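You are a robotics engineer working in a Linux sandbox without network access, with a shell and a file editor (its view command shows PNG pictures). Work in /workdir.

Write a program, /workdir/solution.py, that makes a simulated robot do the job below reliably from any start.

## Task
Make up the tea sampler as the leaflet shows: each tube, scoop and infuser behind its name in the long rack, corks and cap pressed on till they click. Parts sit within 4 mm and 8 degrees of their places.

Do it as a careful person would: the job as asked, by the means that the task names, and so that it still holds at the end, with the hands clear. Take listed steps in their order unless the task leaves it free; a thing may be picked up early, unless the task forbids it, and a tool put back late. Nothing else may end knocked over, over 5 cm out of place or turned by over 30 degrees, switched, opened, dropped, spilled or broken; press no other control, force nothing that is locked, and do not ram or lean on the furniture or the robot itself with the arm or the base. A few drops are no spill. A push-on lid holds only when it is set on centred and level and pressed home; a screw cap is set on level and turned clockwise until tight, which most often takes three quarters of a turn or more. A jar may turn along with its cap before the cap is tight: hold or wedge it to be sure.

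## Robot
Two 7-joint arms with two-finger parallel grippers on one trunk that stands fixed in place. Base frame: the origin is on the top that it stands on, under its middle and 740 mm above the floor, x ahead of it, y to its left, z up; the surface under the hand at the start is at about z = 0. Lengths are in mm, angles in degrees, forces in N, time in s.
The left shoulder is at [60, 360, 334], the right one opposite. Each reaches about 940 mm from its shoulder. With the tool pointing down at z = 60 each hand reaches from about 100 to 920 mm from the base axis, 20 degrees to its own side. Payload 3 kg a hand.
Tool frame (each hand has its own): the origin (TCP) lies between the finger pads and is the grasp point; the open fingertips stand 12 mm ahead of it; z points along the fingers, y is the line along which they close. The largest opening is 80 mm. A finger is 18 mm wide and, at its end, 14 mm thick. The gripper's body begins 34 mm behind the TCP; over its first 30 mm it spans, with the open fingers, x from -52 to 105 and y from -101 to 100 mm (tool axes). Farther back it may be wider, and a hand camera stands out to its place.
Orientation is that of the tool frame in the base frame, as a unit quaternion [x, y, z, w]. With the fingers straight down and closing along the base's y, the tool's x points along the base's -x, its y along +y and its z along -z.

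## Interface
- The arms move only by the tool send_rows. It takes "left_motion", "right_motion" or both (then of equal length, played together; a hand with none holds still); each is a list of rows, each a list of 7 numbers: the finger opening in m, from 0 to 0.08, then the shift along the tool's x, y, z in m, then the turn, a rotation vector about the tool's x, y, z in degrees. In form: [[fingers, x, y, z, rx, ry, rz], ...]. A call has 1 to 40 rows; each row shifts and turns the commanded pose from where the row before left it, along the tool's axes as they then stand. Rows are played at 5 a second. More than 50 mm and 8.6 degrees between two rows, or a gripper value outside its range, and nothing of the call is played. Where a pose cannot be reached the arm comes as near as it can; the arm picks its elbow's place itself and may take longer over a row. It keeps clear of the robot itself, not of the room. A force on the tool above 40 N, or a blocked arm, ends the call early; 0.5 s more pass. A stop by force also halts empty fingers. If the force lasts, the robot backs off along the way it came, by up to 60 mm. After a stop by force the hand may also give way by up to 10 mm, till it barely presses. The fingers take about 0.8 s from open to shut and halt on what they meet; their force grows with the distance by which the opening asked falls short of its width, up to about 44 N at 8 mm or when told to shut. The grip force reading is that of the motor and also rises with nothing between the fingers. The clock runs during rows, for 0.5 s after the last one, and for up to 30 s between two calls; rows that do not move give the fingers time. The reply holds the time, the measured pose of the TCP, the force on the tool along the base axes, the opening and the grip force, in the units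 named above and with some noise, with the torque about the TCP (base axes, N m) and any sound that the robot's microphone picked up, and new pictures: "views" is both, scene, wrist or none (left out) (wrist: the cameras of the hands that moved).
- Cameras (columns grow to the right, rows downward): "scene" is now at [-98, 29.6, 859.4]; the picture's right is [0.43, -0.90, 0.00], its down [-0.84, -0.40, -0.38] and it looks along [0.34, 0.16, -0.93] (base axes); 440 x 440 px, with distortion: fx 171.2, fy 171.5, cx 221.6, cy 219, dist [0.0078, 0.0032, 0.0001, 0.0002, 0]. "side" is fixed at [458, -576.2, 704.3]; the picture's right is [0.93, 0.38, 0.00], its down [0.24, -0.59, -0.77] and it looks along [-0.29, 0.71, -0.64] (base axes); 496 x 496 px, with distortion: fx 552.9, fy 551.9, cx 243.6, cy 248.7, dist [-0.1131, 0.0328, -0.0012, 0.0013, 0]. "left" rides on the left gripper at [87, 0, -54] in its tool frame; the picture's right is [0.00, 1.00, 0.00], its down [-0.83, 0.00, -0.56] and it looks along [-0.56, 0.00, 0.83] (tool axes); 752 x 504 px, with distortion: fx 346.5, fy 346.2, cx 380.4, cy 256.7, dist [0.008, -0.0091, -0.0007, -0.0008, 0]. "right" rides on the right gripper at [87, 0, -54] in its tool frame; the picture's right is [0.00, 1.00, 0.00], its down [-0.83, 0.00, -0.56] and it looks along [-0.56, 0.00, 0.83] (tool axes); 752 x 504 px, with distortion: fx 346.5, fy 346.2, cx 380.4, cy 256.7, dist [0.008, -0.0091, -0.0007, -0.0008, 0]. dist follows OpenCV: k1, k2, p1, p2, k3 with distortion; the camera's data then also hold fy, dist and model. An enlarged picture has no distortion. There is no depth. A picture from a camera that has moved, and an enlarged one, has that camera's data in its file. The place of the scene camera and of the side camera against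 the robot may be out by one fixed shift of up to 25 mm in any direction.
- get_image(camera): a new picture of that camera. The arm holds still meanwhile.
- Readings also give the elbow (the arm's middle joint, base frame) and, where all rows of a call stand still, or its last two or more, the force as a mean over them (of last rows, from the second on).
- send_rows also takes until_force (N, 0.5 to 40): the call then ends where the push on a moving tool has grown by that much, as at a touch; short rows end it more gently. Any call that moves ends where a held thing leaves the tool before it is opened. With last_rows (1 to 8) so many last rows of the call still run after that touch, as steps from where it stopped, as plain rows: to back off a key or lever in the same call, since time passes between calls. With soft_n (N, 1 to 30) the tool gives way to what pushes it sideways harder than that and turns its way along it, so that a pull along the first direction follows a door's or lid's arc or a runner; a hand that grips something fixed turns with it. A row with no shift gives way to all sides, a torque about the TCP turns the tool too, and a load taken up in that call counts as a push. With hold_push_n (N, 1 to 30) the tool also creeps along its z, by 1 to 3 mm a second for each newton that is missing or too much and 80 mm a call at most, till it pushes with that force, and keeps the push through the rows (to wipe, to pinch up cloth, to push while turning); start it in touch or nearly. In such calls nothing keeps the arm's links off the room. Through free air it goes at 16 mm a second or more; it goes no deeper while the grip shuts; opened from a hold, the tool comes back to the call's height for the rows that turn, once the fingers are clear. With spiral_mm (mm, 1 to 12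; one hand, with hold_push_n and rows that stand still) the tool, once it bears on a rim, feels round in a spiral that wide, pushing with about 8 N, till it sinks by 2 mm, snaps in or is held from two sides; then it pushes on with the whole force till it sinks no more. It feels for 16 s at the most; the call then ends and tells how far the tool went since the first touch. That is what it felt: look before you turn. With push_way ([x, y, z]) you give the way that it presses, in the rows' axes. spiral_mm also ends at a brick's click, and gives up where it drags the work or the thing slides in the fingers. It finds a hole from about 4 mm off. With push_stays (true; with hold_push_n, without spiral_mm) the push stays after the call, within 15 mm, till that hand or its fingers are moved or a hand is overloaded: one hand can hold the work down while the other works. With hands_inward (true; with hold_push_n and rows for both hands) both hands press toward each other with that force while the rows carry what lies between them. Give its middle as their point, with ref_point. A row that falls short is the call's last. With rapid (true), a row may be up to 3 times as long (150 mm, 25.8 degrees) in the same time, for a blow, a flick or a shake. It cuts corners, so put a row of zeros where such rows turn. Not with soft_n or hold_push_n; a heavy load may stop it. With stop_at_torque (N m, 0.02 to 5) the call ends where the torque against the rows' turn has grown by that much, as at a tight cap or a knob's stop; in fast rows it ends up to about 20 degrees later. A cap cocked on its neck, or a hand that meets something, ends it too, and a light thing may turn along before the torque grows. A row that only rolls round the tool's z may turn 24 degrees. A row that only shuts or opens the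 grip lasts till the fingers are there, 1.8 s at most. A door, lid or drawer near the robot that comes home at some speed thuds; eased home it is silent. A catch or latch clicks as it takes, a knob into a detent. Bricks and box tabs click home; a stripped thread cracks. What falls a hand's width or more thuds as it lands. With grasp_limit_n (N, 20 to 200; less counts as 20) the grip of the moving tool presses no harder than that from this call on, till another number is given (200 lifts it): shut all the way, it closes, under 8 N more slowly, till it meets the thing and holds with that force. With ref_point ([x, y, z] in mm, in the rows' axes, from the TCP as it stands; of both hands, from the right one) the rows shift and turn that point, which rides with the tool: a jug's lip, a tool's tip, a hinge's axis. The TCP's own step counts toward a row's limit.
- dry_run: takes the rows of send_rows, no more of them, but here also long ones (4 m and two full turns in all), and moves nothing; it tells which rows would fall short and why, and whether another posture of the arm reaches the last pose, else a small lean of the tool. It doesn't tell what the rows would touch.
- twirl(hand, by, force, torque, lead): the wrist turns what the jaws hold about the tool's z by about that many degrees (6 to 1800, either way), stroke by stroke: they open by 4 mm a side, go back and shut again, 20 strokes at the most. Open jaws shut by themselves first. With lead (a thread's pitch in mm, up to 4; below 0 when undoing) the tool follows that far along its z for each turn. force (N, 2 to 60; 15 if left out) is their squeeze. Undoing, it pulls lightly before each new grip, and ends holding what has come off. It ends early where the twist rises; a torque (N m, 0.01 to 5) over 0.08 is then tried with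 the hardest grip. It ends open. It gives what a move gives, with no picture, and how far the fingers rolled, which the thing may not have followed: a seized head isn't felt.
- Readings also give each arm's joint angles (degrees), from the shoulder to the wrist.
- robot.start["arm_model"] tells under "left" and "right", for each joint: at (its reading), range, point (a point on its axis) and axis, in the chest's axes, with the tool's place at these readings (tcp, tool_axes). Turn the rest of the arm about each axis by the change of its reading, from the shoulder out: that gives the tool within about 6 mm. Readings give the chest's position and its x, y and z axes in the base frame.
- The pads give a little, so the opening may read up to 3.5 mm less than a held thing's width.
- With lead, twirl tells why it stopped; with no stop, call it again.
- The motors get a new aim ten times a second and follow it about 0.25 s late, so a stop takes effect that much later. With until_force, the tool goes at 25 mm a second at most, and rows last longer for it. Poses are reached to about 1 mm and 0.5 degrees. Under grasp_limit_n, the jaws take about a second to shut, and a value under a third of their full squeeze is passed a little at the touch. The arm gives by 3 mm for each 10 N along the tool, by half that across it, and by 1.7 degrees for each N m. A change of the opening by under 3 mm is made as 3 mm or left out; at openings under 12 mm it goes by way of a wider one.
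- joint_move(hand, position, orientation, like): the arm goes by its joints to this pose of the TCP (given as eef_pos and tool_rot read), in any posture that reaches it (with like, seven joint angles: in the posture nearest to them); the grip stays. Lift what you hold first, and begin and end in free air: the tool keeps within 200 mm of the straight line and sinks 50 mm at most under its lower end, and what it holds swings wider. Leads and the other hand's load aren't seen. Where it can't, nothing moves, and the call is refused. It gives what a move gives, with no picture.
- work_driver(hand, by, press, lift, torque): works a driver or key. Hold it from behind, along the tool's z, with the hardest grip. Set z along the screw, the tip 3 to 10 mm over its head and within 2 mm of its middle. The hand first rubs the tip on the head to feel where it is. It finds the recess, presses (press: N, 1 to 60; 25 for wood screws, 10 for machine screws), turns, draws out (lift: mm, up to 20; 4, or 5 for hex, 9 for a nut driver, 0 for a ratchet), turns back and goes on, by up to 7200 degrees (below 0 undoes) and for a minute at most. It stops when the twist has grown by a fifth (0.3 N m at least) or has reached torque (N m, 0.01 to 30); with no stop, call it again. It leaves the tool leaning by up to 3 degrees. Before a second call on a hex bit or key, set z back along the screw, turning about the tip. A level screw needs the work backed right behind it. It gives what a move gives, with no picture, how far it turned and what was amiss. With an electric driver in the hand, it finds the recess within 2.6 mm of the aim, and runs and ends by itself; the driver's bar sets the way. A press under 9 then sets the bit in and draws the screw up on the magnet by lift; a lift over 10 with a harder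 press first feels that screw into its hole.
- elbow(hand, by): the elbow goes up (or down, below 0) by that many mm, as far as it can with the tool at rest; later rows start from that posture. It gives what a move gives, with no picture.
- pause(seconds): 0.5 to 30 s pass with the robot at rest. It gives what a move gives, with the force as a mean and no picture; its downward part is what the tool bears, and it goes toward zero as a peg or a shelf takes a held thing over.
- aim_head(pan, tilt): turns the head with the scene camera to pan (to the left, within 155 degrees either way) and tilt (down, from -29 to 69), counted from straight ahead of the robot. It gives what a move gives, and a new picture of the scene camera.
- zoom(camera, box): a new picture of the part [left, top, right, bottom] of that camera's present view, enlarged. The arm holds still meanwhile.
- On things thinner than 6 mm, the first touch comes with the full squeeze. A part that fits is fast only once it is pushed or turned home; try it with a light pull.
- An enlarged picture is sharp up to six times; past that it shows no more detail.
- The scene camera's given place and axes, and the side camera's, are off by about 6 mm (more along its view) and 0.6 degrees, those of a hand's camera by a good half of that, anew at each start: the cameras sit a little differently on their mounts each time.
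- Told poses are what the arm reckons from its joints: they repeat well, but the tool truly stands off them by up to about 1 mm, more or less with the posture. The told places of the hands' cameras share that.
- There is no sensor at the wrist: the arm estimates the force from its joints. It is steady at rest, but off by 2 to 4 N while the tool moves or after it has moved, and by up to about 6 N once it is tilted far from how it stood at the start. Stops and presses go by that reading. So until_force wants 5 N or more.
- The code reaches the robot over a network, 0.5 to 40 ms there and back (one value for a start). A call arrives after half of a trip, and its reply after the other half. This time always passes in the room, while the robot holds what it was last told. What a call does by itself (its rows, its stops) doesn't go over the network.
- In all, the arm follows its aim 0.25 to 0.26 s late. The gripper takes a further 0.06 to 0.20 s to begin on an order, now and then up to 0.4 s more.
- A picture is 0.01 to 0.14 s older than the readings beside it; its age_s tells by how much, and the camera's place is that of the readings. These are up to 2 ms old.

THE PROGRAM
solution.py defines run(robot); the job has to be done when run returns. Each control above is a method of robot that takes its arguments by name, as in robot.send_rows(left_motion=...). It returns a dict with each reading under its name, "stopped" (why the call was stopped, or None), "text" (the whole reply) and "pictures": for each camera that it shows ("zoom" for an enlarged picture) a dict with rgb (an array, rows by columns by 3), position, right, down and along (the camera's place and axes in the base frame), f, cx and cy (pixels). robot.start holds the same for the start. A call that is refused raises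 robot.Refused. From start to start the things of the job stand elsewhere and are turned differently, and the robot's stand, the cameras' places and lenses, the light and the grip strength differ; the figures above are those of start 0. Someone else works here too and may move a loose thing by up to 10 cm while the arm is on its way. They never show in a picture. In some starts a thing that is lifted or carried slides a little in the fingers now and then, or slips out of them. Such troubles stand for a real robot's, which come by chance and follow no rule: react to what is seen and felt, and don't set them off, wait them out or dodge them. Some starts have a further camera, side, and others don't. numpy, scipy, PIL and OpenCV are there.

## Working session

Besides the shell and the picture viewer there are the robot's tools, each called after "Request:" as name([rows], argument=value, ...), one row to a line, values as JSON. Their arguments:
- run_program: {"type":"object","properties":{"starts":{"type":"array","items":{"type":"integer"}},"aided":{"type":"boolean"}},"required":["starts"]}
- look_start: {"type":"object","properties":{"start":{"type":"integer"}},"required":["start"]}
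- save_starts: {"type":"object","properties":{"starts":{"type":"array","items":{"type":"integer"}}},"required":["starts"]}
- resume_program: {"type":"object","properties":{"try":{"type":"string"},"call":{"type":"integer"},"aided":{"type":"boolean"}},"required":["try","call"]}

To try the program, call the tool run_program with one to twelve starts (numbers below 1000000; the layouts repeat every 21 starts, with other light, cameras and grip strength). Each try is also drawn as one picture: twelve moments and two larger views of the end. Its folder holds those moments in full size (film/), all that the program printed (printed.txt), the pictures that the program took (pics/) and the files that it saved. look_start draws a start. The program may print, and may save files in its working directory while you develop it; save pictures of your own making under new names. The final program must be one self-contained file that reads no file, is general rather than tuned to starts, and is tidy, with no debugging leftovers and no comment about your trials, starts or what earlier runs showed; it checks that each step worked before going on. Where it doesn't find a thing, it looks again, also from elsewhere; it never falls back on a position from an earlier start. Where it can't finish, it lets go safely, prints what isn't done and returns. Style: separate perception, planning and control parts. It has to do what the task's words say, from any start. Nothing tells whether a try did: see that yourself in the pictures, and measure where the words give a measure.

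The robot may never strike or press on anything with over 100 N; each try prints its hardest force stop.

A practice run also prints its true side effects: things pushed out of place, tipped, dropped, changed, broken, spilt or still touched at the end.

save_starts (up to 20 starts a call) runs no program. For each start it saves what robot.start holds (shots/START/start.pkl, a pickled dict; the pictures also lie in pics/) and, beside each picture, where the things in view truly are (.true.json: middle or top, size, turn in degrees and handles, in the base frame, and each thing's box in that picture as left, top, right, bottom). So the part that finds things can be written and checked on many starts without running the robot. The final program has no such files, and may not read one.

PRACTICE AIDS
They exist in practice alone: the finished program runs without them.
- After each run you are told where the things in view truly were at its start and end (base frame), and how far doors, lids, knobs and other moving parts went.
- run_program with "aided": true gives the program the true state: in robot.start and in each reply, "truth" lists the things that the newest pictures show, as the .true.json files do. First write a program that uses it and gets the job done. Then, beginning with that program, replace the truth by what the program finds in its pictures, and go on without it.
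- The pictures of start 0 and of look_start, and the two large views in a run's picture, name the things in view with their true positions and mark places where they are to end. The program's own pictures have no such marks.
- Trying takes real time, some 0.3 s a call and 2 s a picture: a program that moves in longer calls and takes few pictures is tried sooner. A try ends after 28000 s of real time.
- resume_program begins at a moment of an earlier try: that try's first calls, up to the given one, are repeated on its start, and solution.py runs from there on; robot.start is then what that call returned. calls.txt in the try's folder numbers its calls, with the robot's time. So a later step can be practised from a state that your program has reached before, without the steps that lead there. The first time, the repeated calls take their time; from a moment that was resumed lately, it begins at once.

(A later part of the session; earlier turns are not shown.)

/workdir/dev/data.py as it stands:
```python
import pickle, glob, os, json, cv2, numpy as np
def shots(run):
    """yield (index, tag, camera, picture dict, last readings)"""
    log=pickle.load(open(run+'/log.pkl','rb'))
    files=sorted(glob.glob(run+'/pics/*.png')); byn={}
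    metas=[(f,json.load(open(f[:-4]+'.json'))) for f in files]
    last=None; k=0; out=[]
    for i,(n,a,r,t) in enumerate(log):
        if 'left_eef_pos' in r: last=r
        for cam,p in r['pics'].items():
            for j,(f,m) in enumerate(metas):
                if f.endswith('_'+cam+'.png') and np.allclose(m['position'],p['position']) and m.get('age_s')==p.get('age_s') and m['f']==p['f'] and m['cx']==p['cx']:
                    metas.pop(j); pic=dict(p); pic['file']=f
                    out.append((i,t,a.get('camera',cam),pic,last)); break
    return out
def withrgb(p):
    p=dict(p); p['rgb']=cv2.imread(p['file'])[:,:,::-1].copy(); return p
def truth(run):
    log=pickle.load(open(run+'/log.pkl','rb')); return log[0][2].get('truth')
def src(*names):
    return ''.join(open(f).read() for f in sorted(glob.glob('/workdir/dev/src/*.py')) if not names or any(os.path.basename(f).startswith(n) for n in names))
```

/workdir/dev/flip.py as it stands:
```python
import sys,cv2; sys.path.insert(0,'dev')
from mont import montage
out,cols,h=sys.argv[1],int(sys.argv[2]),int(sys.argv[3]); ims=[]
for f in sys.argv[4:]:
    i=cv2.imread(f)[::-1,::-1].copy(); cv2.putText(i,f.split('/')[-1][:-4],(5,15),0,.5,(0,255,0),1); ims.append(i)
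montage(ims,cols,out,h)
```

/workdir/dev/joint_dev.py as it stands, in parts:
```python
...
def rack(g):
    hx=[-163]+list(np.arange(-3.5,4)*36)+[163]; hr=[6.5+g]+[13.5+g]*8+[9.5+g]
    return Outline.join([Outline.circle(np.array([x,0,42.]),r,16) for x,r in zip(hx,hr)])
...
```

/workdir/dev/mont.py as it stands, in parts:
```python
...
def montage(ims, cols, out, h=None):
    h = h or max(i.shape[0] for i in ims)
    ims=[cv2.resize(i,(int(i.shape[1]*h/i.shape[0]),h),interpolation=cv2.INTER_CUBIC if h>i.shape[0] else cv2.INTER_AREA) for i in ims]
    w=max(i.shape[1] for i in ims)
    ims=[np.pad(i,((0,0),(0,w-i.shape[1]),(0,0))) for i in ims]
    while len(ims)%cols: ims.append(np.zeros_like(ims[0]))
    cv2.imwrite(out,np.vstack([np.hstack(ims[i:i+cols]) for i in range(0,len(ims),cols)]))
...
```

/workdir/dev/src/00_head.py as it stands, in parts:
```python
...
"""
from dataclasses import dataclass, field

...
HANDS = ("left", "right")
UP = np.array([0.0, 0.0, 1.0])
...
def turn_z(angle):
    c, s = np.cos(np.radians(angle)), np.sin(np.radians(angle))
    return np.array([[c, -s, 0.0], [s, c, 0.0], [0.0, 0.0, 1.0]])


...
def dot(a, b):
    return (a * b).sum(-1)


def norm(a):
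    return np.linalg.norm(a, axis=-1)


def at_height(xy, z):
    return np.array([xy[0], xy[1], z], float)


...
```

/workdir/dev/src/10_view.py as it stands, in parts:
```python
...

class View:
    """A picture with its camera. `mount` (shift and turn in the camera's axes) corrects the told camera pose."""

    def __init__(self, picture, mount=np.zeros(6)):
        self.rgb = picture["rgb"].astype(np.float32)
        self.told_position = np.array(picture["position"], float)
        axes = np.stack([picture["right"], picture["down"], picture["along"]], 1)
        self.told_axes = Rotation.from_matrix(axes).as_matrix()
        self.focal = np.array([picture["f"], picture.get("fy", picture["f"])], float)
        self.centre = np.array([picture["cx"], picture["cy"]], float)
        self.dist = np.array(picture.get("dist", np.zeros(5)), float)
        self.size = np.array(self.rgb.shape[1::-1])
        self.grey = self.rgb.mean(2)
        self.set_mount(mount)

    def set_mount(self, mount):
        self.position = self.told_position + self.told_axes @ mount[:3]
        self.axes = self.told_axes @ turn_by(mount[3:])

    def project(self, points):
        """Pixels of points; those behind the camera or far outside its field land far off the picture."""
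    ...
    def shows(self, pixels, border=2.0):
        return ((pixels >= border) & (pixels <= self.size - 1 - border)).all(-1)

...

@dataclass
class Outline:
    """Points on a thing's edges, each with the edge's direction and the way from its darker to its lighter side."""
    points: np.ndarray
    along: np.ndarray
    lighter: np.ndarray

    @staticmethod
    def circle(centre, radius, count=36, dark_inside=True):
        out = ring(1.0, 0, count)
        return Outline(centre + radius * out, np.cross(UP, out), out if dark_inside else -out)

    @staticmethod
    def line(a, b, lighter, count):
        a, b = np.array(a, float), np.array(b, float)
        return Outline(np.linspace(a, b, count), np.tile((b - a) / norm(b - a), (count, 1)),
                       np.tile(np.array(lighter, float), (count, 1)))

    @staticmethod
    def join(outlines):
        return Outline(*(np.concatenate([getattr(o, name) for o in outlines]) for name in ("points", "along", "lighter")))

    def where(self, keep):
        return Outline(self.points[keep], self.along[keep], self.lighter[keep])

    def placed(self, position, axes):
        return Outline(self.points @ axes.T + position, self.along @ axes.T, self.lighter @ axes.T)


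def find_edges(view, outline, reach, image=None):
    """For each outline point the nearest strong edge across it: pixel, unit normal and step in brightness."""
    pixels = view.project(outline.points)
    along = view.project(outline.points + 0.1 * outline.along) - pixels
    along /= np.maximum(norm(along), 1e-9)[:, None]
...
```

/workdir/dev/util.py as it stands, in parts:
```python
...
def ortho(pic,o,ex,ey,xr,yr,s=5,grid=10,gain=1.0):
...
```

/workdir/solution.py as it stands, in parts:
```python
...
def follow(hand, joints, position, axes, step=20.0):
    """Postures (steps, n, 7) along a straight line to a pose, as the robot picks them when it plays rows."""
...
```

```bash
cd /workdir
python3 - <<'E'
s=open('dev/src/10_view.py').read()
s=s.replace('''class View:
    """A picture with its camera. `mount` (shift and turn in the camera's axes) corrects the told camera pose."""

    def __init__(self, picture, mount=np.zeros(6)):
        self.rgb = picture["rgb"].astype(np.float32)
        self.told_position = np.array(picture["position"], float)
        axes = np.stack([picture["right"], picture["down"], picture["along"]], 1)
        self.told_axes = Rotation.from_matrix(axes).as_matrix()
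''','''CAMERA_PLACE = np.array([87.0, 0.0, -53.6])  # of a hand's camera, in the tool frame
CAMERA_AXES = np.array([[0, 1, 0], [-0.8265, 0, -0.5629], [-0.5629, 0, 0.8265]]).T


class View:
    """A hand camera's picture, taken with the TCP at `tcp`.

    `mount` (shift and turn in the camera's axes) tells how the camera sits off its nominal place.
    """

    def __init__(self, picture, tcp, mount):
        self.rgb = picture["rgb"].astype(np.float32)
        axes = np.stack([picture["right"], picture["down"], picture["along"]], 1)
        self.told_axes = Rotation.from_matrix(axes).as_matrix()
        self.tcp, self.tool_axes = tcp, self.told_axes @ CAMERA_AXES.T
        self.told_position = tcp + self.tool_axes @ CAMERA_PLACE
''')
s=s.replace("        self.grey = self.rgb.mean(2)\n","        self.grey, self.white = self.rgb.mean(2), self.rgb.min(2)\n")
s=s.replace('''    lighter: np.ndarray

''','''    lighter: np.ndarray

''')
s+='''@dataclass
class Fit:
    values: np.ndarray
    support: float  # the share of the outline that lies on clear edges


def fit_outline(views, model, guess, spread, reaches, image="grey", faint=3.0):
    """Adjusts `guess` till the outline `model(values, view)` lies on the pictures' edges.

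    `spread` is how far each value may be off; `reaches` are the search widths in pixels, round by round.
    """
    guess, spread = np.array(guess, float), np.array(spread, float)
    values = guess.copy()
    for reach in reaches:
        edges = [find_edges(view, model(values, view), reach, getattr(view, image)) for view in views]
        clear = np.concatenate([step for _, _, step in edges]) > faint

        def misfit(x):
            return np.concatenate([dot(view.project(model(x, view).points) - pixels, normal)
                                   for view, (pixels, normal, _) in zip(views, edges)])

        off = misfit(values)
        slope = np.stack([(misfit(values + 0.01 * unit) - off) / 0.01 for unit in np.eye(len(values))], 1)
        change = np.zeros(len(values))
        for width in np.geomspace(reach, max(reach / 5, 0.4), 6):
            weight = clear / (1 + ((off + slope @ change) / width) ** 2) ** 2 / max(width, 1.0) ** 2
            change = np.linalg.solve(slope.T * weight @ slope + np.diag(spread ** -2.0),
                                     (guess - values) / spread ** 2 - slope.T * weight @ off)
        values = values + change
    return Fit(values, float(np.mean(clear & (np.abs(off + slope @ change) < 1.0))))


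'''
open('dev/src/10_view.py','w').write(s)
E
cat > dev/src/15_shapes.py <<'E'
# ======================================================================== perception: the things' shapes

TEAS = ("mint", "rose", "chamomile", "lavender", "marigold", "cornflower", "rosehip", "cinnamon")
RACK_TOP, HOLE_FLOOR = 42.0, 6.0
HOLES = {"scoop": (-163.0, 6.5), **{tea: (36.0 * i - 126, 13.5) for i, tea in enumerate(TEAS)},
         "infuser": (163.0, 9.5)}  # place along the rack and radius
BAND_RADIUS, BAND_LOW, BAND_HIGH = 13.3, 66.0, 78.0
CORK_PROFILE = np.array([(12.7, 11.0), (13.5, 12.0), (13.5, 24.5), (13.2, 25.7), (12.3, 26.7), (11.0, 27.0)])


def pad_outline():
    """The dark pads of the open fingers, in the tool frame."""
    lines = []
    for s in (-1, 1):
        lines += [Outline.line([9, s * 49.5, -2.5], [9, s * 49.5, 8], [0, s, 0], 12),
                  Outline.line([7, s * 48.6, -5.3], [-7, s * 48.6, -5.3], [0, s, 0], 12),
                  Outline.line([9, s * 41.5, 9.7], [9, s * 47.5, 9.7], [0, 0, 1], 6),
                  Outline.line([-9, s * 41.5, -5.15], [-9, s * 46, -5.15], [0, 0, -1], 4),
                  Outline.line([-9, s * 40.3, -3.5], [-9, s * 40.3, -1], [0, -s, 0], 3)]
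    return Outline.join(lines)


def holes_outline(names, count=20):
    """The rims of these holes, in the rack's frame."""
    return Outline.join([Outline.circle(np.array([HOLES[name][0], 0, RACK_TOP]), HOLES[name][1] - 0.1, count)
                         for name in names])


def facing(eye, radius):
    """Bearing of the eye from an upright cylinder, and the half angle of the side that it sees, in radians."""
    return np.arctan2(eye[1], eye[0]), np.arccos(min(radius / max(norm(eye[:2]), 1e-6), 1.0))


def arc(radius, z, angles, lighter):
    """Part of a level circle; `lighter` is (outward, upward)."""
    out = np.stack([np.cos(angles), np.sin(angles), 0 * angles], 1)
    return Outline(radius * out + z * UP, np.cross(UP, out), lighter[0] * out + lighter[1] * UP)


def flanks(eye, radius, low, high, count, dark_inside=True):
    """The two sides of an upright cylinder as seen from `eye`."""
    bearing, half = facing(eye, radius)
    lines = []
    for angle in (bearing - half, bearing + half):
        out = np.array([np.cos(angle), np.sin(angle), 0])
        lines.append(Outline.line(radius * out + low * UP, radius * out + high * UP, out if dark_inside else -out, count))
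    return Outline.join(lines)


def band_outline(eye):
    """A tube's white paper band, in the tube's frame."""
    bearing, half = facing(eye, BAND_RADIUS)
    angles = bearing + 0.93 * half * np.linspace(-1, 1, 21)
    return Outline.join([arc(BAND_RADIUS, BAND_LOW, angles, (0, 1)), arc(BAND_RADIUS, BAND_HIGH, angles, (0, -1)),
                         flanks(eye, BAND_RADIUS, BAND_LOW + 1.5, BAND_HIGH - 1.5, 6, dark_inside=False)])


def head_outline(eye, profile):
    """The far rim and the sides of a stopper's dark head, in the stopper's frame."""
    bearing, half = facing(eye, profile[:, 0].max())
    angles = bearing + np.pi + (np.pi - half) * np.linspace(-0.97, 0.97, 31)
    out = np.stack([np.cos(angles), np.sin(angles), 0 * angles], 1)
    rise = np.maximum(-(out @ eye) + profile[:, 0].max(), 0) / max(eye[2] - profile[-1, 1], 1.0)
    radius, z = profile[(profile[:, 0] + rise[:, None] * profile[:, 1]).argmax(1)].T
    rim = Outline(radius[:, None] * out + z[:, None] * UP, np.cross(UP, out), out)
    return Outline.join([rim, flanks(eye, profile[1, 0], profile[1, 1] + 1, profile[2, 1] - 1, 7)])


def seen_from(view, shape, position, axes):
    """The outline `shape(eye)` of a thing with this pose."""
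    return shape((view.position - position) @ axes).placed(position, axes)


def calibrate(views, mount, rack_pose, names):
    """How a hand's camera sits on its mount, from the finger pads and several views of the rack's empty holes."""
    pads, holes = pad_outline(), holes_outline(names, 12)
    fingers = copy.copy(views[0])
    fingers.grey = np.median([view.grey for view in views], 0).astype(np.float32)
    on_fingers = Outline.join([pads] * 3).placed(fingers.tcp, fingers.tool_axes)

    def pads_only(values, view):
        view.set_mount(values)
        return on_fingers

    spread = [4, 4, 7, 0.3, 0.3, 0.3]
    mount = max((fit_outline([fingers], pads_only, mount + [0, down, along, 0, 0, 0], spread, (14, 8, 4, 2), faint=6)
                 for down in (0, -4, 4) for along in (0, -7, 7)), key=lambda fit: fit.support).values

    def model(values, view):
        view.set_mount(values[:6])
        if view is fingers:
            return on_fingers
        wobble = values[9:].reshape(-1, 3)[views.index(view)]
        return holes.placed(at_height(values[6:8], 0) + wobble, turn_z(values[8]))

    fit = fit_outline([fingers] + views, model, np.r_[mount, rack_pose, np.zeros(3 * len(views))],
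                      spread + [10, 10, 3] + [0.25] * 3 * len(views), (9, 5, 3, 2, 2))
    for view in views:
        view.set_mount(fit.values[:6])
    return fit


E
sed -i 's/^from dataclasses import/import copy\nfrom dataclasses import/' dev/src/00_head.py
cat >> dev/data.py <<'E'
def views(G,run,hand,tags=None,mount=np.zeros(6)):
    out=[]
    for i,t,c,p,r in shots(run):
        if c==hand and (tags is None or t in tags):
            v=G['View'](withrgb(p),np.array(r[c+'_eef_pos']),mount); v.index=i; v.tag=t; v.file=p['file']; v.r=r; out.append(v)
    return out
def draw(view,outlines,centre=None,half=60,size=400,gain=1.0):
    uv=[view.project(o.points if hasattr(o,'points') else o) for o in outlines]
    c=np.concatenate(uv).mean(0) if centre is None else view.project(centre)
    s=size/(2*half); M=np.array([[s,0,size/2-s*c[0]],[0,s,size/2-s*c[1]]])
    im=cv2.warpAffine(np.clip(view.rgb*gain,0,255).astype(np.uint8)[:,:,::-1].copy(),M,(size,size),flags=cv2.INTER_CUBIC)
    for k,U in enumerate(uv):
        for u in U: cv2.circle(im,tuple(np.round(((u-c)*s+size/2)*4).astype(int).tolist()),5,[(0,255,0),(255,0,255),(255,255,0)][k%3],-1,cv2.LINE_AA,2)
    return im
E
cat > /tmp/a.py <<'E'
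import sys,time; sys.path.insert(0,'dev')
from data import *; exec(src('00','10','15'))
from mont import montage
np.set_printoptions(precision=2,suppress=True,linewidth=190)
ims=[];B=[];K=[]
for run in sorted(glob.glob('runs/006_start*')):
  T=truth(run); rack=[t for t in T if 'rack' in t['name']][0]
  for h in HANDS:
    V=views(globals(),run,h,('calib','survey'))
    if len(V)<6: continue
    t0=time.time(); f=calibrate(V,np.zeros(6),[*rack['centre'][:2],rack['yaw']],list(HOLES)); t1=time.time()
    g=calibrate([V[1],V[2],V[3]],np.zeros(6),[*rack['centre'][:2],rack['yaw']],list(HOLES))
    print(run[-7:],h,f.values[:9],round(f.support,2),round(t1-t0,1),'3 views',g.values[:6]-f.values[:6])
    for v in V: v.set_mount(f.values[:6])
    for t in T:
        p=np.array(t['centre']); vs=[v for v in V if v.shows(v.project(p),30) and norm(v.position-p)<400 and v.project(p)[1]<340]
        if len(vs)<3: continue
        if 'tube' in t['name']:
            def m(x,v):
                global BAND_RADIUS,BAND_LOW,BAND_HIGH
                BAND_RADIUS,BAND_LOW,BAND_HIGH=x[2:5]
                return seen_from(v,band_outline,at_height(x,6),np.eye(3))
            r=fit_outline(vs,m,[*p[:2],13.3,66,78],[3,3,1,3,3],(4,3,2,2),'white'); B.append([*(r.values[:2]-p[:2]),*r.values[2:],r.support])
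            if len(B)%3==0: ims.append(draw(vs[-1],[m(r.values,vs[-1])],half=35,size=250))
        if 'cork' in t['name']:
            m=lambda x,v: seen_from(v,lambda e:head_outline(e,CORK_PROFILE+[x[3],0]),x[:3],np.eye(3))
            r=fit_outline(vs,m,[*p[:2],0,0],[3,3,2,1],(4,3,2,2)); K.append([*(r.values[:2]-p[:2]),*r.values[2:],r.support])
            if len(K)%4==0: ims.append(draw(vs[-1],[m(r.values,vs[-1])],half=35,size=250))
for A in (B,K): A=np.array(A); print(len(A),np.median(A,0),A.std(0))
montage(ims[:18],6,'v/a.png')
E
python3 /tmp/a.py
```

```text
_start0 right [ -0.59   2.48   8.4   -0.45   0.08  -0.11 202.83 180.6  -92.87] 0.96 0.2 3 views [ 0.04  0.05 -0.01  0.02 -0.01  0.02]
_start1 left [ -0.95  -0.91  -6.98  -0.33  -0.22  -0.21 267.24   1.28 -90.37] 0.96 0.2 3 views [ 0.06  0.06  0.01  0.02 -0.01  0.04]
_start1 right [  0.8    0.89   7.7   -0.02  -0.07  -0.08 266.46   0.28 -90.48] 0.96 0.2 3 views [ 0.1   0.02  0.03  0.   -0.03  0.06]
start19 left [  2.9    2.07  -4.73  -0.18  -0.23   0.02 259.85 -32.3   82.13] 0.97 0.2 3 views [ 0.13  0.04 -0.04  0.02 -0.05  0.02]
start19 right [  1.59   3.34   3.3    0.13   0.31  -0.2  260.33 -32.26  82.1 ] 0.97 0.2 3 views [ 0.1  -0.03  0.   -0.01 -0.03  0.06]
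_start4 left [ -4.25   0.21   5.22  -0.08   0.69   0.16 276.47 241.7  -85.43] 0.92 0.1 3 views [-0.24 -0.11  0.04 -0.06  0.09 -0.11]
_start4 right [  2.46   1.39   1.84  -0.06  -0.21  -0.   276.4  241.7  -85.63] 0.95 0.1 3 views [-0.1  -0.08  0.01 -0.04  0.03 -0.02]
_start7 left [  0.83   0.25  -3.31  -0.55   0.23   0.14 226.56 -19.12 -82.61] 0.96 0.2 3 views [-0.02 -0.16  0.08 -0.09  0.01 -0.02]
_start7 right [  0.97  -1.52   6.45  -0.19   0.05   0.02 227.81 -19.53 -82.58] 0.97 0.2 3 views [ 0.09  0.08 -0.02  0.04 -0.04  0.03]
_start8 left [ -0.5   -1.18   6.23  -0.29   0.26  -0.03 259.4   20.26  87.99] 0.97 0.2 3 views [-0.03 -0.05  0.01 -0.02 -0.   -0.05]
_start8 right [  1.75   1.35   4.22   0.12   0.07  -0.22 259.55  19.95  88.  ] 0.97 0.2 3 views [ 0.35  0.13 -0.02  0.07 -0.14  0.1 ]
0 nan nan
24 [-0.11  0.07 -0.35 -0.23  0.89] [0.49 0.58 0.42 0.11 0.06]
numpy/_core/fromnumeric.py:3860: RuntimeWarning: Mean of empty slice.
  return _methods._mean(a, axis=axis, dtype=dtype,
numpy/_core/_methods.py:144: RuntimeWarning: invalid value encountered in scalar divide
  ret = ret.dtype.type(ret / rcount)
numpy/_core/_methods.py:222: RuntimeWarning: Degrees of freedom <= 0 for slice
  ret = _var(a, axis=axis, dtype=dtype, out=out, ddof=ddof,
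numpy/_core/_methods.py:180: RuntimeWarning: invalid value encountered in divide
  arrmean = um.true_divide(arrmean, div, out=arrmean,
numpy/_core/_methods.py:214: RuntimeWarning: invalid value encountered in scalar divide
  ret = ret.dtype.type(ret / rcount)
```

View /workdir/v/a.png

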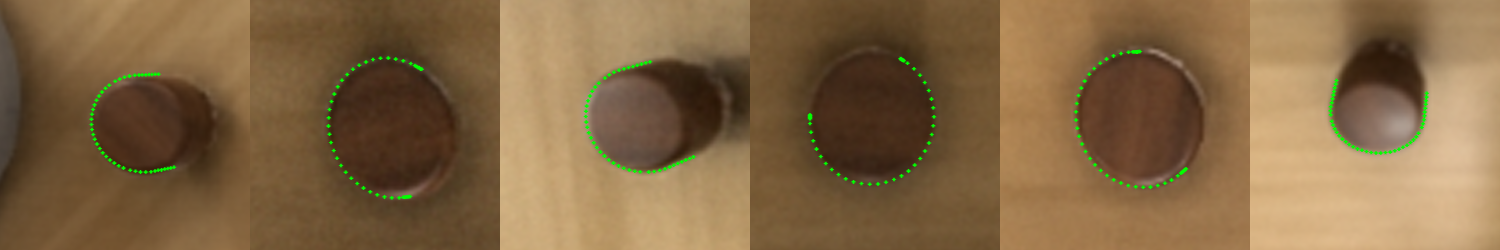

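```bash
cd /workdir; ls; ls dev dev/src; wc -l dev/src/*.py dev/*.py; nproc; free -g
```

```text
dev
pics
runs
shots
solution.py
start0
v
dev:
base.py
calib_dev.py
collect.py
data.py
finger_dev.py
flip.py
joint_dev.py
kin.py
log.py
mont.py
src
util.py

dev/src:
00_head.py
10_view.py
15_shapes.py
30_arm.py
35_route.py
   57 dev/src/00_head.py
  147 dev/src/10_view.py
  102 dev/src/15_shapes.py
  162 dev/src/30_arm.py
  132 dev/src/35_route.py
   53 dev/base.py
   45 dev/calib_dev.py
   41 dev/collect.py
   35 dev/data.py
   23 dev/finger_dev.py
    6 dev/flip.py
   43 dev/joint_dev.py
   48 dev/kin.py
   29 dev/log.py
   15 dev/mont.py
   21 dev/util.py
  959 total
2
               total        used        free      shared  buff/cache   available
Mem:               3           0           3           0           0           3
Swap:              0           0           0
```

```bash
cd /workdir; cat dev/src/00_head.py dev/src/10_view.py dev/src/15_shapes.py
```

```text
"""Makes up the tea sampler in the leaflet's order: tubes, corks, scoop, infuser, cap.

Parts of this file: geometry, perception, planning, control, and the job itself.
Lengths are in mm and angles in degrees, in the robot's base frame unless said otherwise.
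"""
import copy
from dataclasses import dataclass, field

import cv2
import numpy as np
from scipy import ndimage
from scipy.optimize import least_squares, linear_sum_assignment
from scipy.sparse.csgraph import dijkstra
from scipy.spatial.transform import Rotation

HANDS = ("left", "right")
UP = np.array([0.0, 0.0, 1.0])


# ======================================================================== geometry

def turn_z(angle):
    c, s = np.cos(np.radians(angle)), np.sin(np.radians(angle))
    return np.array([[c, -s, 0.0], [s, c, 0.0], [0.0, 0.0, 1.0]])


def turn_by(vector):
    """Rotation matrix of a rotation vector in degrees."""
    return Rotation.from_rotvec(vector, degrees=True).as_matrix()


def turn_of(matrix):
    """Rotation vector, in degrees, of a rotation matrix."""
    return Rotation.from_matrix(matrix).as_rotvec(degrees=True)


def wrap(angle):
    return (angle + 180.0) % 360.0 - 180.0


def dot(a, b):
    return (a * b).sum(-1)


def norm(a):
    return np.linalg.norm(a, axis=-1)


def at_height(xy, z):
    return np.array([xy[0], xy[1], z], float)


def tool_axes(yaw, lean=0.0):
    """Fingers down, the camera facing `yaw`; a positive lean points the fingers that way too."""
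    return turn_z(yaw) @ np.diag([-1.0, 1.0, -1.0]) @ turn_by([0.0, -lean, 0.0])


# ======================================================================== perception: pictures and outlines

CAMERA_PLACE = np.array([87.0, 0.0, -53.6])  # of a hand's camera, in the tool frame
CAMERA_AXES = np.array([[0, 1, 0], [-0.8265, 0, -0.5629], [-0.5629, 0, 0.8265]]).T


class View:
    """A hand camera's picture, taken with the TCP at `tcp`.

    `mount` (shift and turn in the camera's axes) tells how the camera sits off its nominal place.
    """

    def __init__(self, picture, tcp, mount):
        self.rgb = picture["rgb"].astype(np.float32)
        axes = np.stack([picture["right"], picture["down"], picture["along"]], 1)
        self.told_axes = Rotation.from_matrix(axes).as_matrix()
        self.tcp, self.tool_axes = tcp, self.told_axes @ CAMERA_AXES.T
        self.told_position = tcp + self.tool_axes @ CAMERA_PLACE
        self.focal = np.array([picture["f"], picture.get("fy", picture["f"])], float)
        self.centre = np.array([picture["cx"], picture["cy"]], float)
        self.dist = np.array(picture.get("dist", np.zeros(5)), float)
        self.size = np.array(self.rgb.shape[1::-1])
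        self.grey, self.white = self.rgb.mean(2), self.rgb.min(2)
        self.set_mount(mount)

    def set_mount(self, mount):
        self.position = self.told_position + self.told_axes @ mount[:3]
        self.axes = self.told_axes @ turn_by(mount[3:])

    def project(self, points):
        """Pixels of points; those behind the camera or far outside its field land far off the picture."""
        local = (points - self.position) @ self.axes
        depth = np.maximum(local[..., 2], 1e-3)
        x, y = np.clip(local[..., 0] / depth, -2, 2), np.clip(local[..., 1] / depth, -2, 2)
        k1, k2, p1, p2, k3 = self.dist
        r2 = x * x + y * y
        held = np.minimum(r2, 3.0)
        gain = 1 + held * (k1 + held * (k2 + held * k3))
        bent = np.stack([x * gain + 2 * p1 * x * y + p2 * (r2 + 2 * x * x),
                         y * gain + p1 * (r2 + 2 * y * y) + 2 * p2 * x * y], -1)
        return bent * self.focal + self.centre

    def shows(self, pixels, border=2.0):
        return ((pixels >= border) & (pixels <= self.size - 1 - border)).all(-1)

    def scale(self, point):
        """Pixels to a mm at this point."""
        return self.focal[0] / max((point - self.position) @ self.axes[:, 2], 1.0)

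    def colours(self, points):
        return sample(self.rgb, self.project(points))


def sample(image, pixels):
    flat = pixels.reshape(-1, 2).astype(np.float32)
    padded = np.pad(flat, ((0, -len(flat) % 256), (0, 0))).reshape(-1, 256, 2)
    values = cv2.remap(image, padded, None, cv2.INTER_LINEAR, borderMode=cv2.BORDER_REPLICATE)
    return values.reshape((-1,) + image.shape[2:])[:len(flat)].reshape(pixels.shape[:-1] + image.shape[2:])


def ring(radius, z, count=36):
    angle = np.linspace(0, 2 * np.pi, count, endpoint=False)
    return np.stack([radius * np.cos(angle), radius * np.sin(angle), np.full(count, float(z))], 1)


@dataclass
class Outline:
    """Points on a thing's edges, each with the edge's direction and the way from its darker to its lighter side."""
    points: np.ndarray
    along: np.ndarray
    lighter: np.ndarray

    @staticmethod
    def circle(centre, radius, count=36, dark_inside=True):
        out = ring(1.0, 0, count)
        return Outline(centre + radius * out, np.cross(UP, out), out if dark_inside else -out)

    @staticmethod
    def line(a, b, lighter, count):
        a, b = np.array(a, float), np.array(b, float)
        return Outline(np.linspace(a, b, count), np.tile((b - a) / norm(b - a), (count, 1)),
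                       np.tile(np.array(lighter, float), (count, 1)))

    @staticmethod
    def join(outlines):
        return Outline(*(np.concatenate([getattr(o, name) for o in outlines]) for name in ("points", "along", "lighter")))

    def where(self, keep):
        return Outline(self.points[keep], self.along[keep], self.lighter[keep])

    def placed(self, position, axes):
        return Outline(self.points @ axes.T + position, self.along @ axes.T, self.lighter @ axes.T)


def find_edges(view, outline, reach, image=None):
    """For each outline point the nearest strong edge across it: pixel, unit normal and step in brightness."""
    pixels = view.project(outline.points)
    along = view.project(outline.points + 0.1 * outline.along) - pixels
    along /= np.maximum(norm(along), 1e-9)[:, None]
    normal = along[:, ::-1] * [1, -1]
    normal *= np.sign(dot(normal, view.project(outline.points + 0.1 * outline.lighter) - pixels))[:, None]
    offsets = np.arange(-np.ceil(reach) - 3, np.ceil(reach) + 3.1, 0.5)
    spots = pixels[:, None, None] + offsets[:, None, None] * normal[:, None, None] \
        + np.array([-1.0, 0, 1])[:, None] * along[:, None, None]
    profile = sample(view.grey if image is None else image, spots).mean(2)
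    slope = 5 * ndimage.gaussian_filter1d(profile, 2.0, axis=1, order=1)
    peak = (slope >= np.roll(slope, 1, 1)) & (slope > np.roll(slope, -1, 1)) & (np.abs(offsets) <= reach)
    best = (np.where(peak, slope, 0) * np.exp(-0.5 * (offsets / reach) ** 2)).argmax(1).clip(1, len(offsets) - 2)
    rows = np.arange(len(best))
    before, top, after = slope[rows, best - 1], slope[rows, best], slope[rows, best + 1]
    shift = offsets[best] + 0.25 * (after - before) / np.maximum(2 * top - before - after, 1e-6)
    found = peak[rows, best] & view.shows(pixels, 4)
    return pixels + np.where(found, shift, 0)[:, None] * normal, normal, np.where(found, top, 0).clip(0)


@dataclass
class Fit:
    values: np.ndarray
    support: float  # the share of the outline that lies on clear edges


def fit_outline(views, model, guess, spread, reaches, image="grey", faint=3.0):
    """Adjusts `guess` till the outline `model(values, view)` lies on the pictures' edges.

    `spread` is how far each value may be off; `reaches` are the search widths in pixels, round by round.
    """
    guess, spread = np.array(guess, float), np.array(spread, float)
    values = guess.copy()
    for reach in reaches:
        edges = [find_edges(view, model(values, view), reach, getattr(view, image)) for view in views]
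        clear = np.concatenate([step for _, _, step in edges]) > faint

        def misfit(x):
            return np.concatenate([dot(view.project(model(x, view).points) - pixels, normal)
                                   for view, (pixels, normal, _) in zip(views, edges)])

        off = misfit(values)
        slope = np.stack([(misfit(values + 0.01 * unit) - off) / 0.01 for unit in np.eye(len(values))], 1)
        change = np.zeros(len(values))
        for width in np.geomspace(reach, max(reach / 5, 0.4), 6):
            weight = clear / (1 + ((off + slope @ change) / width) ** 2) ** 2 / max(width, 1.0) ** 2
            change = np.linalg.solve(slope.T * weight @ slope + np.diag(spread ** -2.0),
                                     (guess - values) / spread ** 2 - slope.T * weight @ off)
        values = values + change
    return Fit(values, float(np.mean(clear & (np.abs(off + slope @ change) < 1.0))))


# ======================================================================== perception: the things' shapes

TEAS = ("mint", "rose", "chamomile", "lavender", "marigold", "cornflower", "rosehip", "cinnamon")
RACK_TOP, HOLE_FLOOR = 42.0, 6.0
HOLES = {"scoop": (-163.0, 6.5), **{tea: (36.0 * i - 126, 13.5) for i, tea in enumerate(TEAS)},
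         "infuser": (163.0, 9.5)}  # place along the rack and radius
BAND_RADIUS, BAND_LOW, BAND_HIGH = 13.3, 66.0, 78.0
CORK_PROFILE = np.array([(12.7, 11.0), (13.5, 12.0), (13.5, 24.5), (13.2, 25.7), (12.3, 26.7), (11.0, 27.0)])


def pad_outline():
    """The dark pads of the open fingers, in the tool frame."""
    lines = []
    for s in (-1, 1):
        lines += [Outline.line([9, s * 49.5, -2.5], [9, s * 49.5, 8], [0, s, 0], 12),
                  Outline.line([7, s * 48.6, -5.3], [-7, s * 48.6, -5.3], [0, s, 0], 12),
                  Outline.line([9, s * 41.5, 9.7], [9, s * 47.5, 9.7], [0, 0, 1], 6),
                  Outline.line([-9, s * 41.5, -5.15], [-9, s * 46, -5.15], [0, 0, -1], 4),
                  Outline.line([-9, s * 40.3, -3.5], [-9, s * 40.3, -1], [0, -s, 0], 3)]
    return Outline.join(lines)


def holes_outline(names, count=20):
    """The rims of these holes, in the rack's frame."""
    return Outline.join([Outline.circle(np.array([HOLES[name][0], 0, RACK_TOP]), HOLES[name][1] - 0.1, count)
                         for name in names])


def facing(eye, radius):
    """Bearing of the eye from an upright cylinder, and the half angle of the side that it sees, in radians."""
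    return np.arctan2(eye[1], eye[0]), np.arccos(min(radius / max(norm(eye[:2]), 1e-6), 1.0))


def arc(radius, z, angles, lighter):
    """Part of a level circle; `lighter` is (outward, upward)."""
    out = np.stack([np.cos(angles), np.sin(angles), 0 * angles], 1)
    return Outline(radius * out + z * UP, np.cross(UP, out), lighter[0] * out + lighter[1] * UP)


def flanks(eye, radius, low, high, count, dark_inside=True):
    """The two sides of an upright cylinder as seen from `eye`."""
    bearing, half = facing(eye, radius)
    lines = []
    for angle in (bearing - half, bearing + half):
        out = np.array([np.cos(angle), np.sin(angle), 0])
        lines.append(Outline.line(radius * out + low * UP, radius * out + high * UP, out if dark_inside else -out, count))
    return Outline.join(lines)


def band_outline(eye):
    """A tube's white paper band, in the tube's frame."""
    bearing, half = facing(eye, BAND_RADIUS)
    angles = bearing + 0.93 * half * np.linspace(-1, 1, 21)
    return Outline.join([arc(BAND_RADIUS, BAND_LOW, angles, (0, 1)), arc(BAND_RADIUS, BAND_HIGH, angles, (0, -1)),
                         flanks(eye, BAND_RADIUS, BAND_LOW + 1.5, BAND_HIGH - 1.5, 6, dark_inside=False)])


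def head_outline(eye, profile):
    """The far rim and the sides of a stopper's dark head, in the stopper's frame."""
    bearing, half = facing(eye, profile[:, 0].max())
    angles = bearing + np.pi + (np.pi - half) * np.linspace(-0.97, 0.97, 31)
    out = np.stack([np.cos(angles), np.sin(angles), 0 * angles], 1)
    rise = np.maximum(-(out @ eye) + profile[:, 0].max(), 0) / max(eye[2] - profile[-1, 1], 1.0)
    radius, z = profile[(profile[:, 0] + rise[:, None] * profile[:, 1]).argmax(1)].T
    rim = Outline(radius[:, None] * out + z[:, None] * UP, np.cross(UP, out), out)
    return Outline.join([rim, flanks(eye, profile[1, 0], profile[1, 1] + 1, profile[2, 1] - 1, 7)])


def seen_from(view, shape, position, axes):
    """The outline `shape(eye)` of a thing with this pose."""
    return shape((view.position - position) @ axes).placed(position, axes)


def calibrate(views, mount, rack_pose, names):
    """How a hand's camera sits on its mount, from the finger pads and several views of the rack's empty holes."""
    pads, holes = pad_outline(), holes_outline(names, 12)
    fingers = copy.copy(views[0])
    fingers.grey = np.median([view.grey for view in views], 0).astype(np.float32)
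    on_fingers = Outline.join([pads] * 3).placed(fingers.tcp, fingers.tool_axes)

    def pads_only(values, view):
        view.set_mount(values)
        return on_fingers

    spread = [4, 4, 7, 0.3, 0.3, 0.3]
    mount = max((fit_outline([fingers], pads_only, mount + [0, down, along, 0, 0, 0], spread, (14, 8, 4, 2), faint=6)
                 for down in (0, -4, 4) for along in (0, -7, 7)), key=lambda fit: fit.support).values

    def model(values, view):
        view.set_mount(values[:6])
        if view is fingers:
            return on_fingers
        wobble = values[9:].reshape(-1, 3)[views.index(view)]
        return holes.placed(at_height(values[6:8], 0) + wobble, turn_z(values[8]))

    fit = fit_outline([fingers] + views, model, np.r_[mount, rack_pose, np.zeros(3 * len(views))],
                      spread + [10, 10, 3] + [0.25] * 3 * len(views), (9, 5, 3, 2, 2))
    for view in views:
        view.set_mount(fit.values[:6])
    return fit
```

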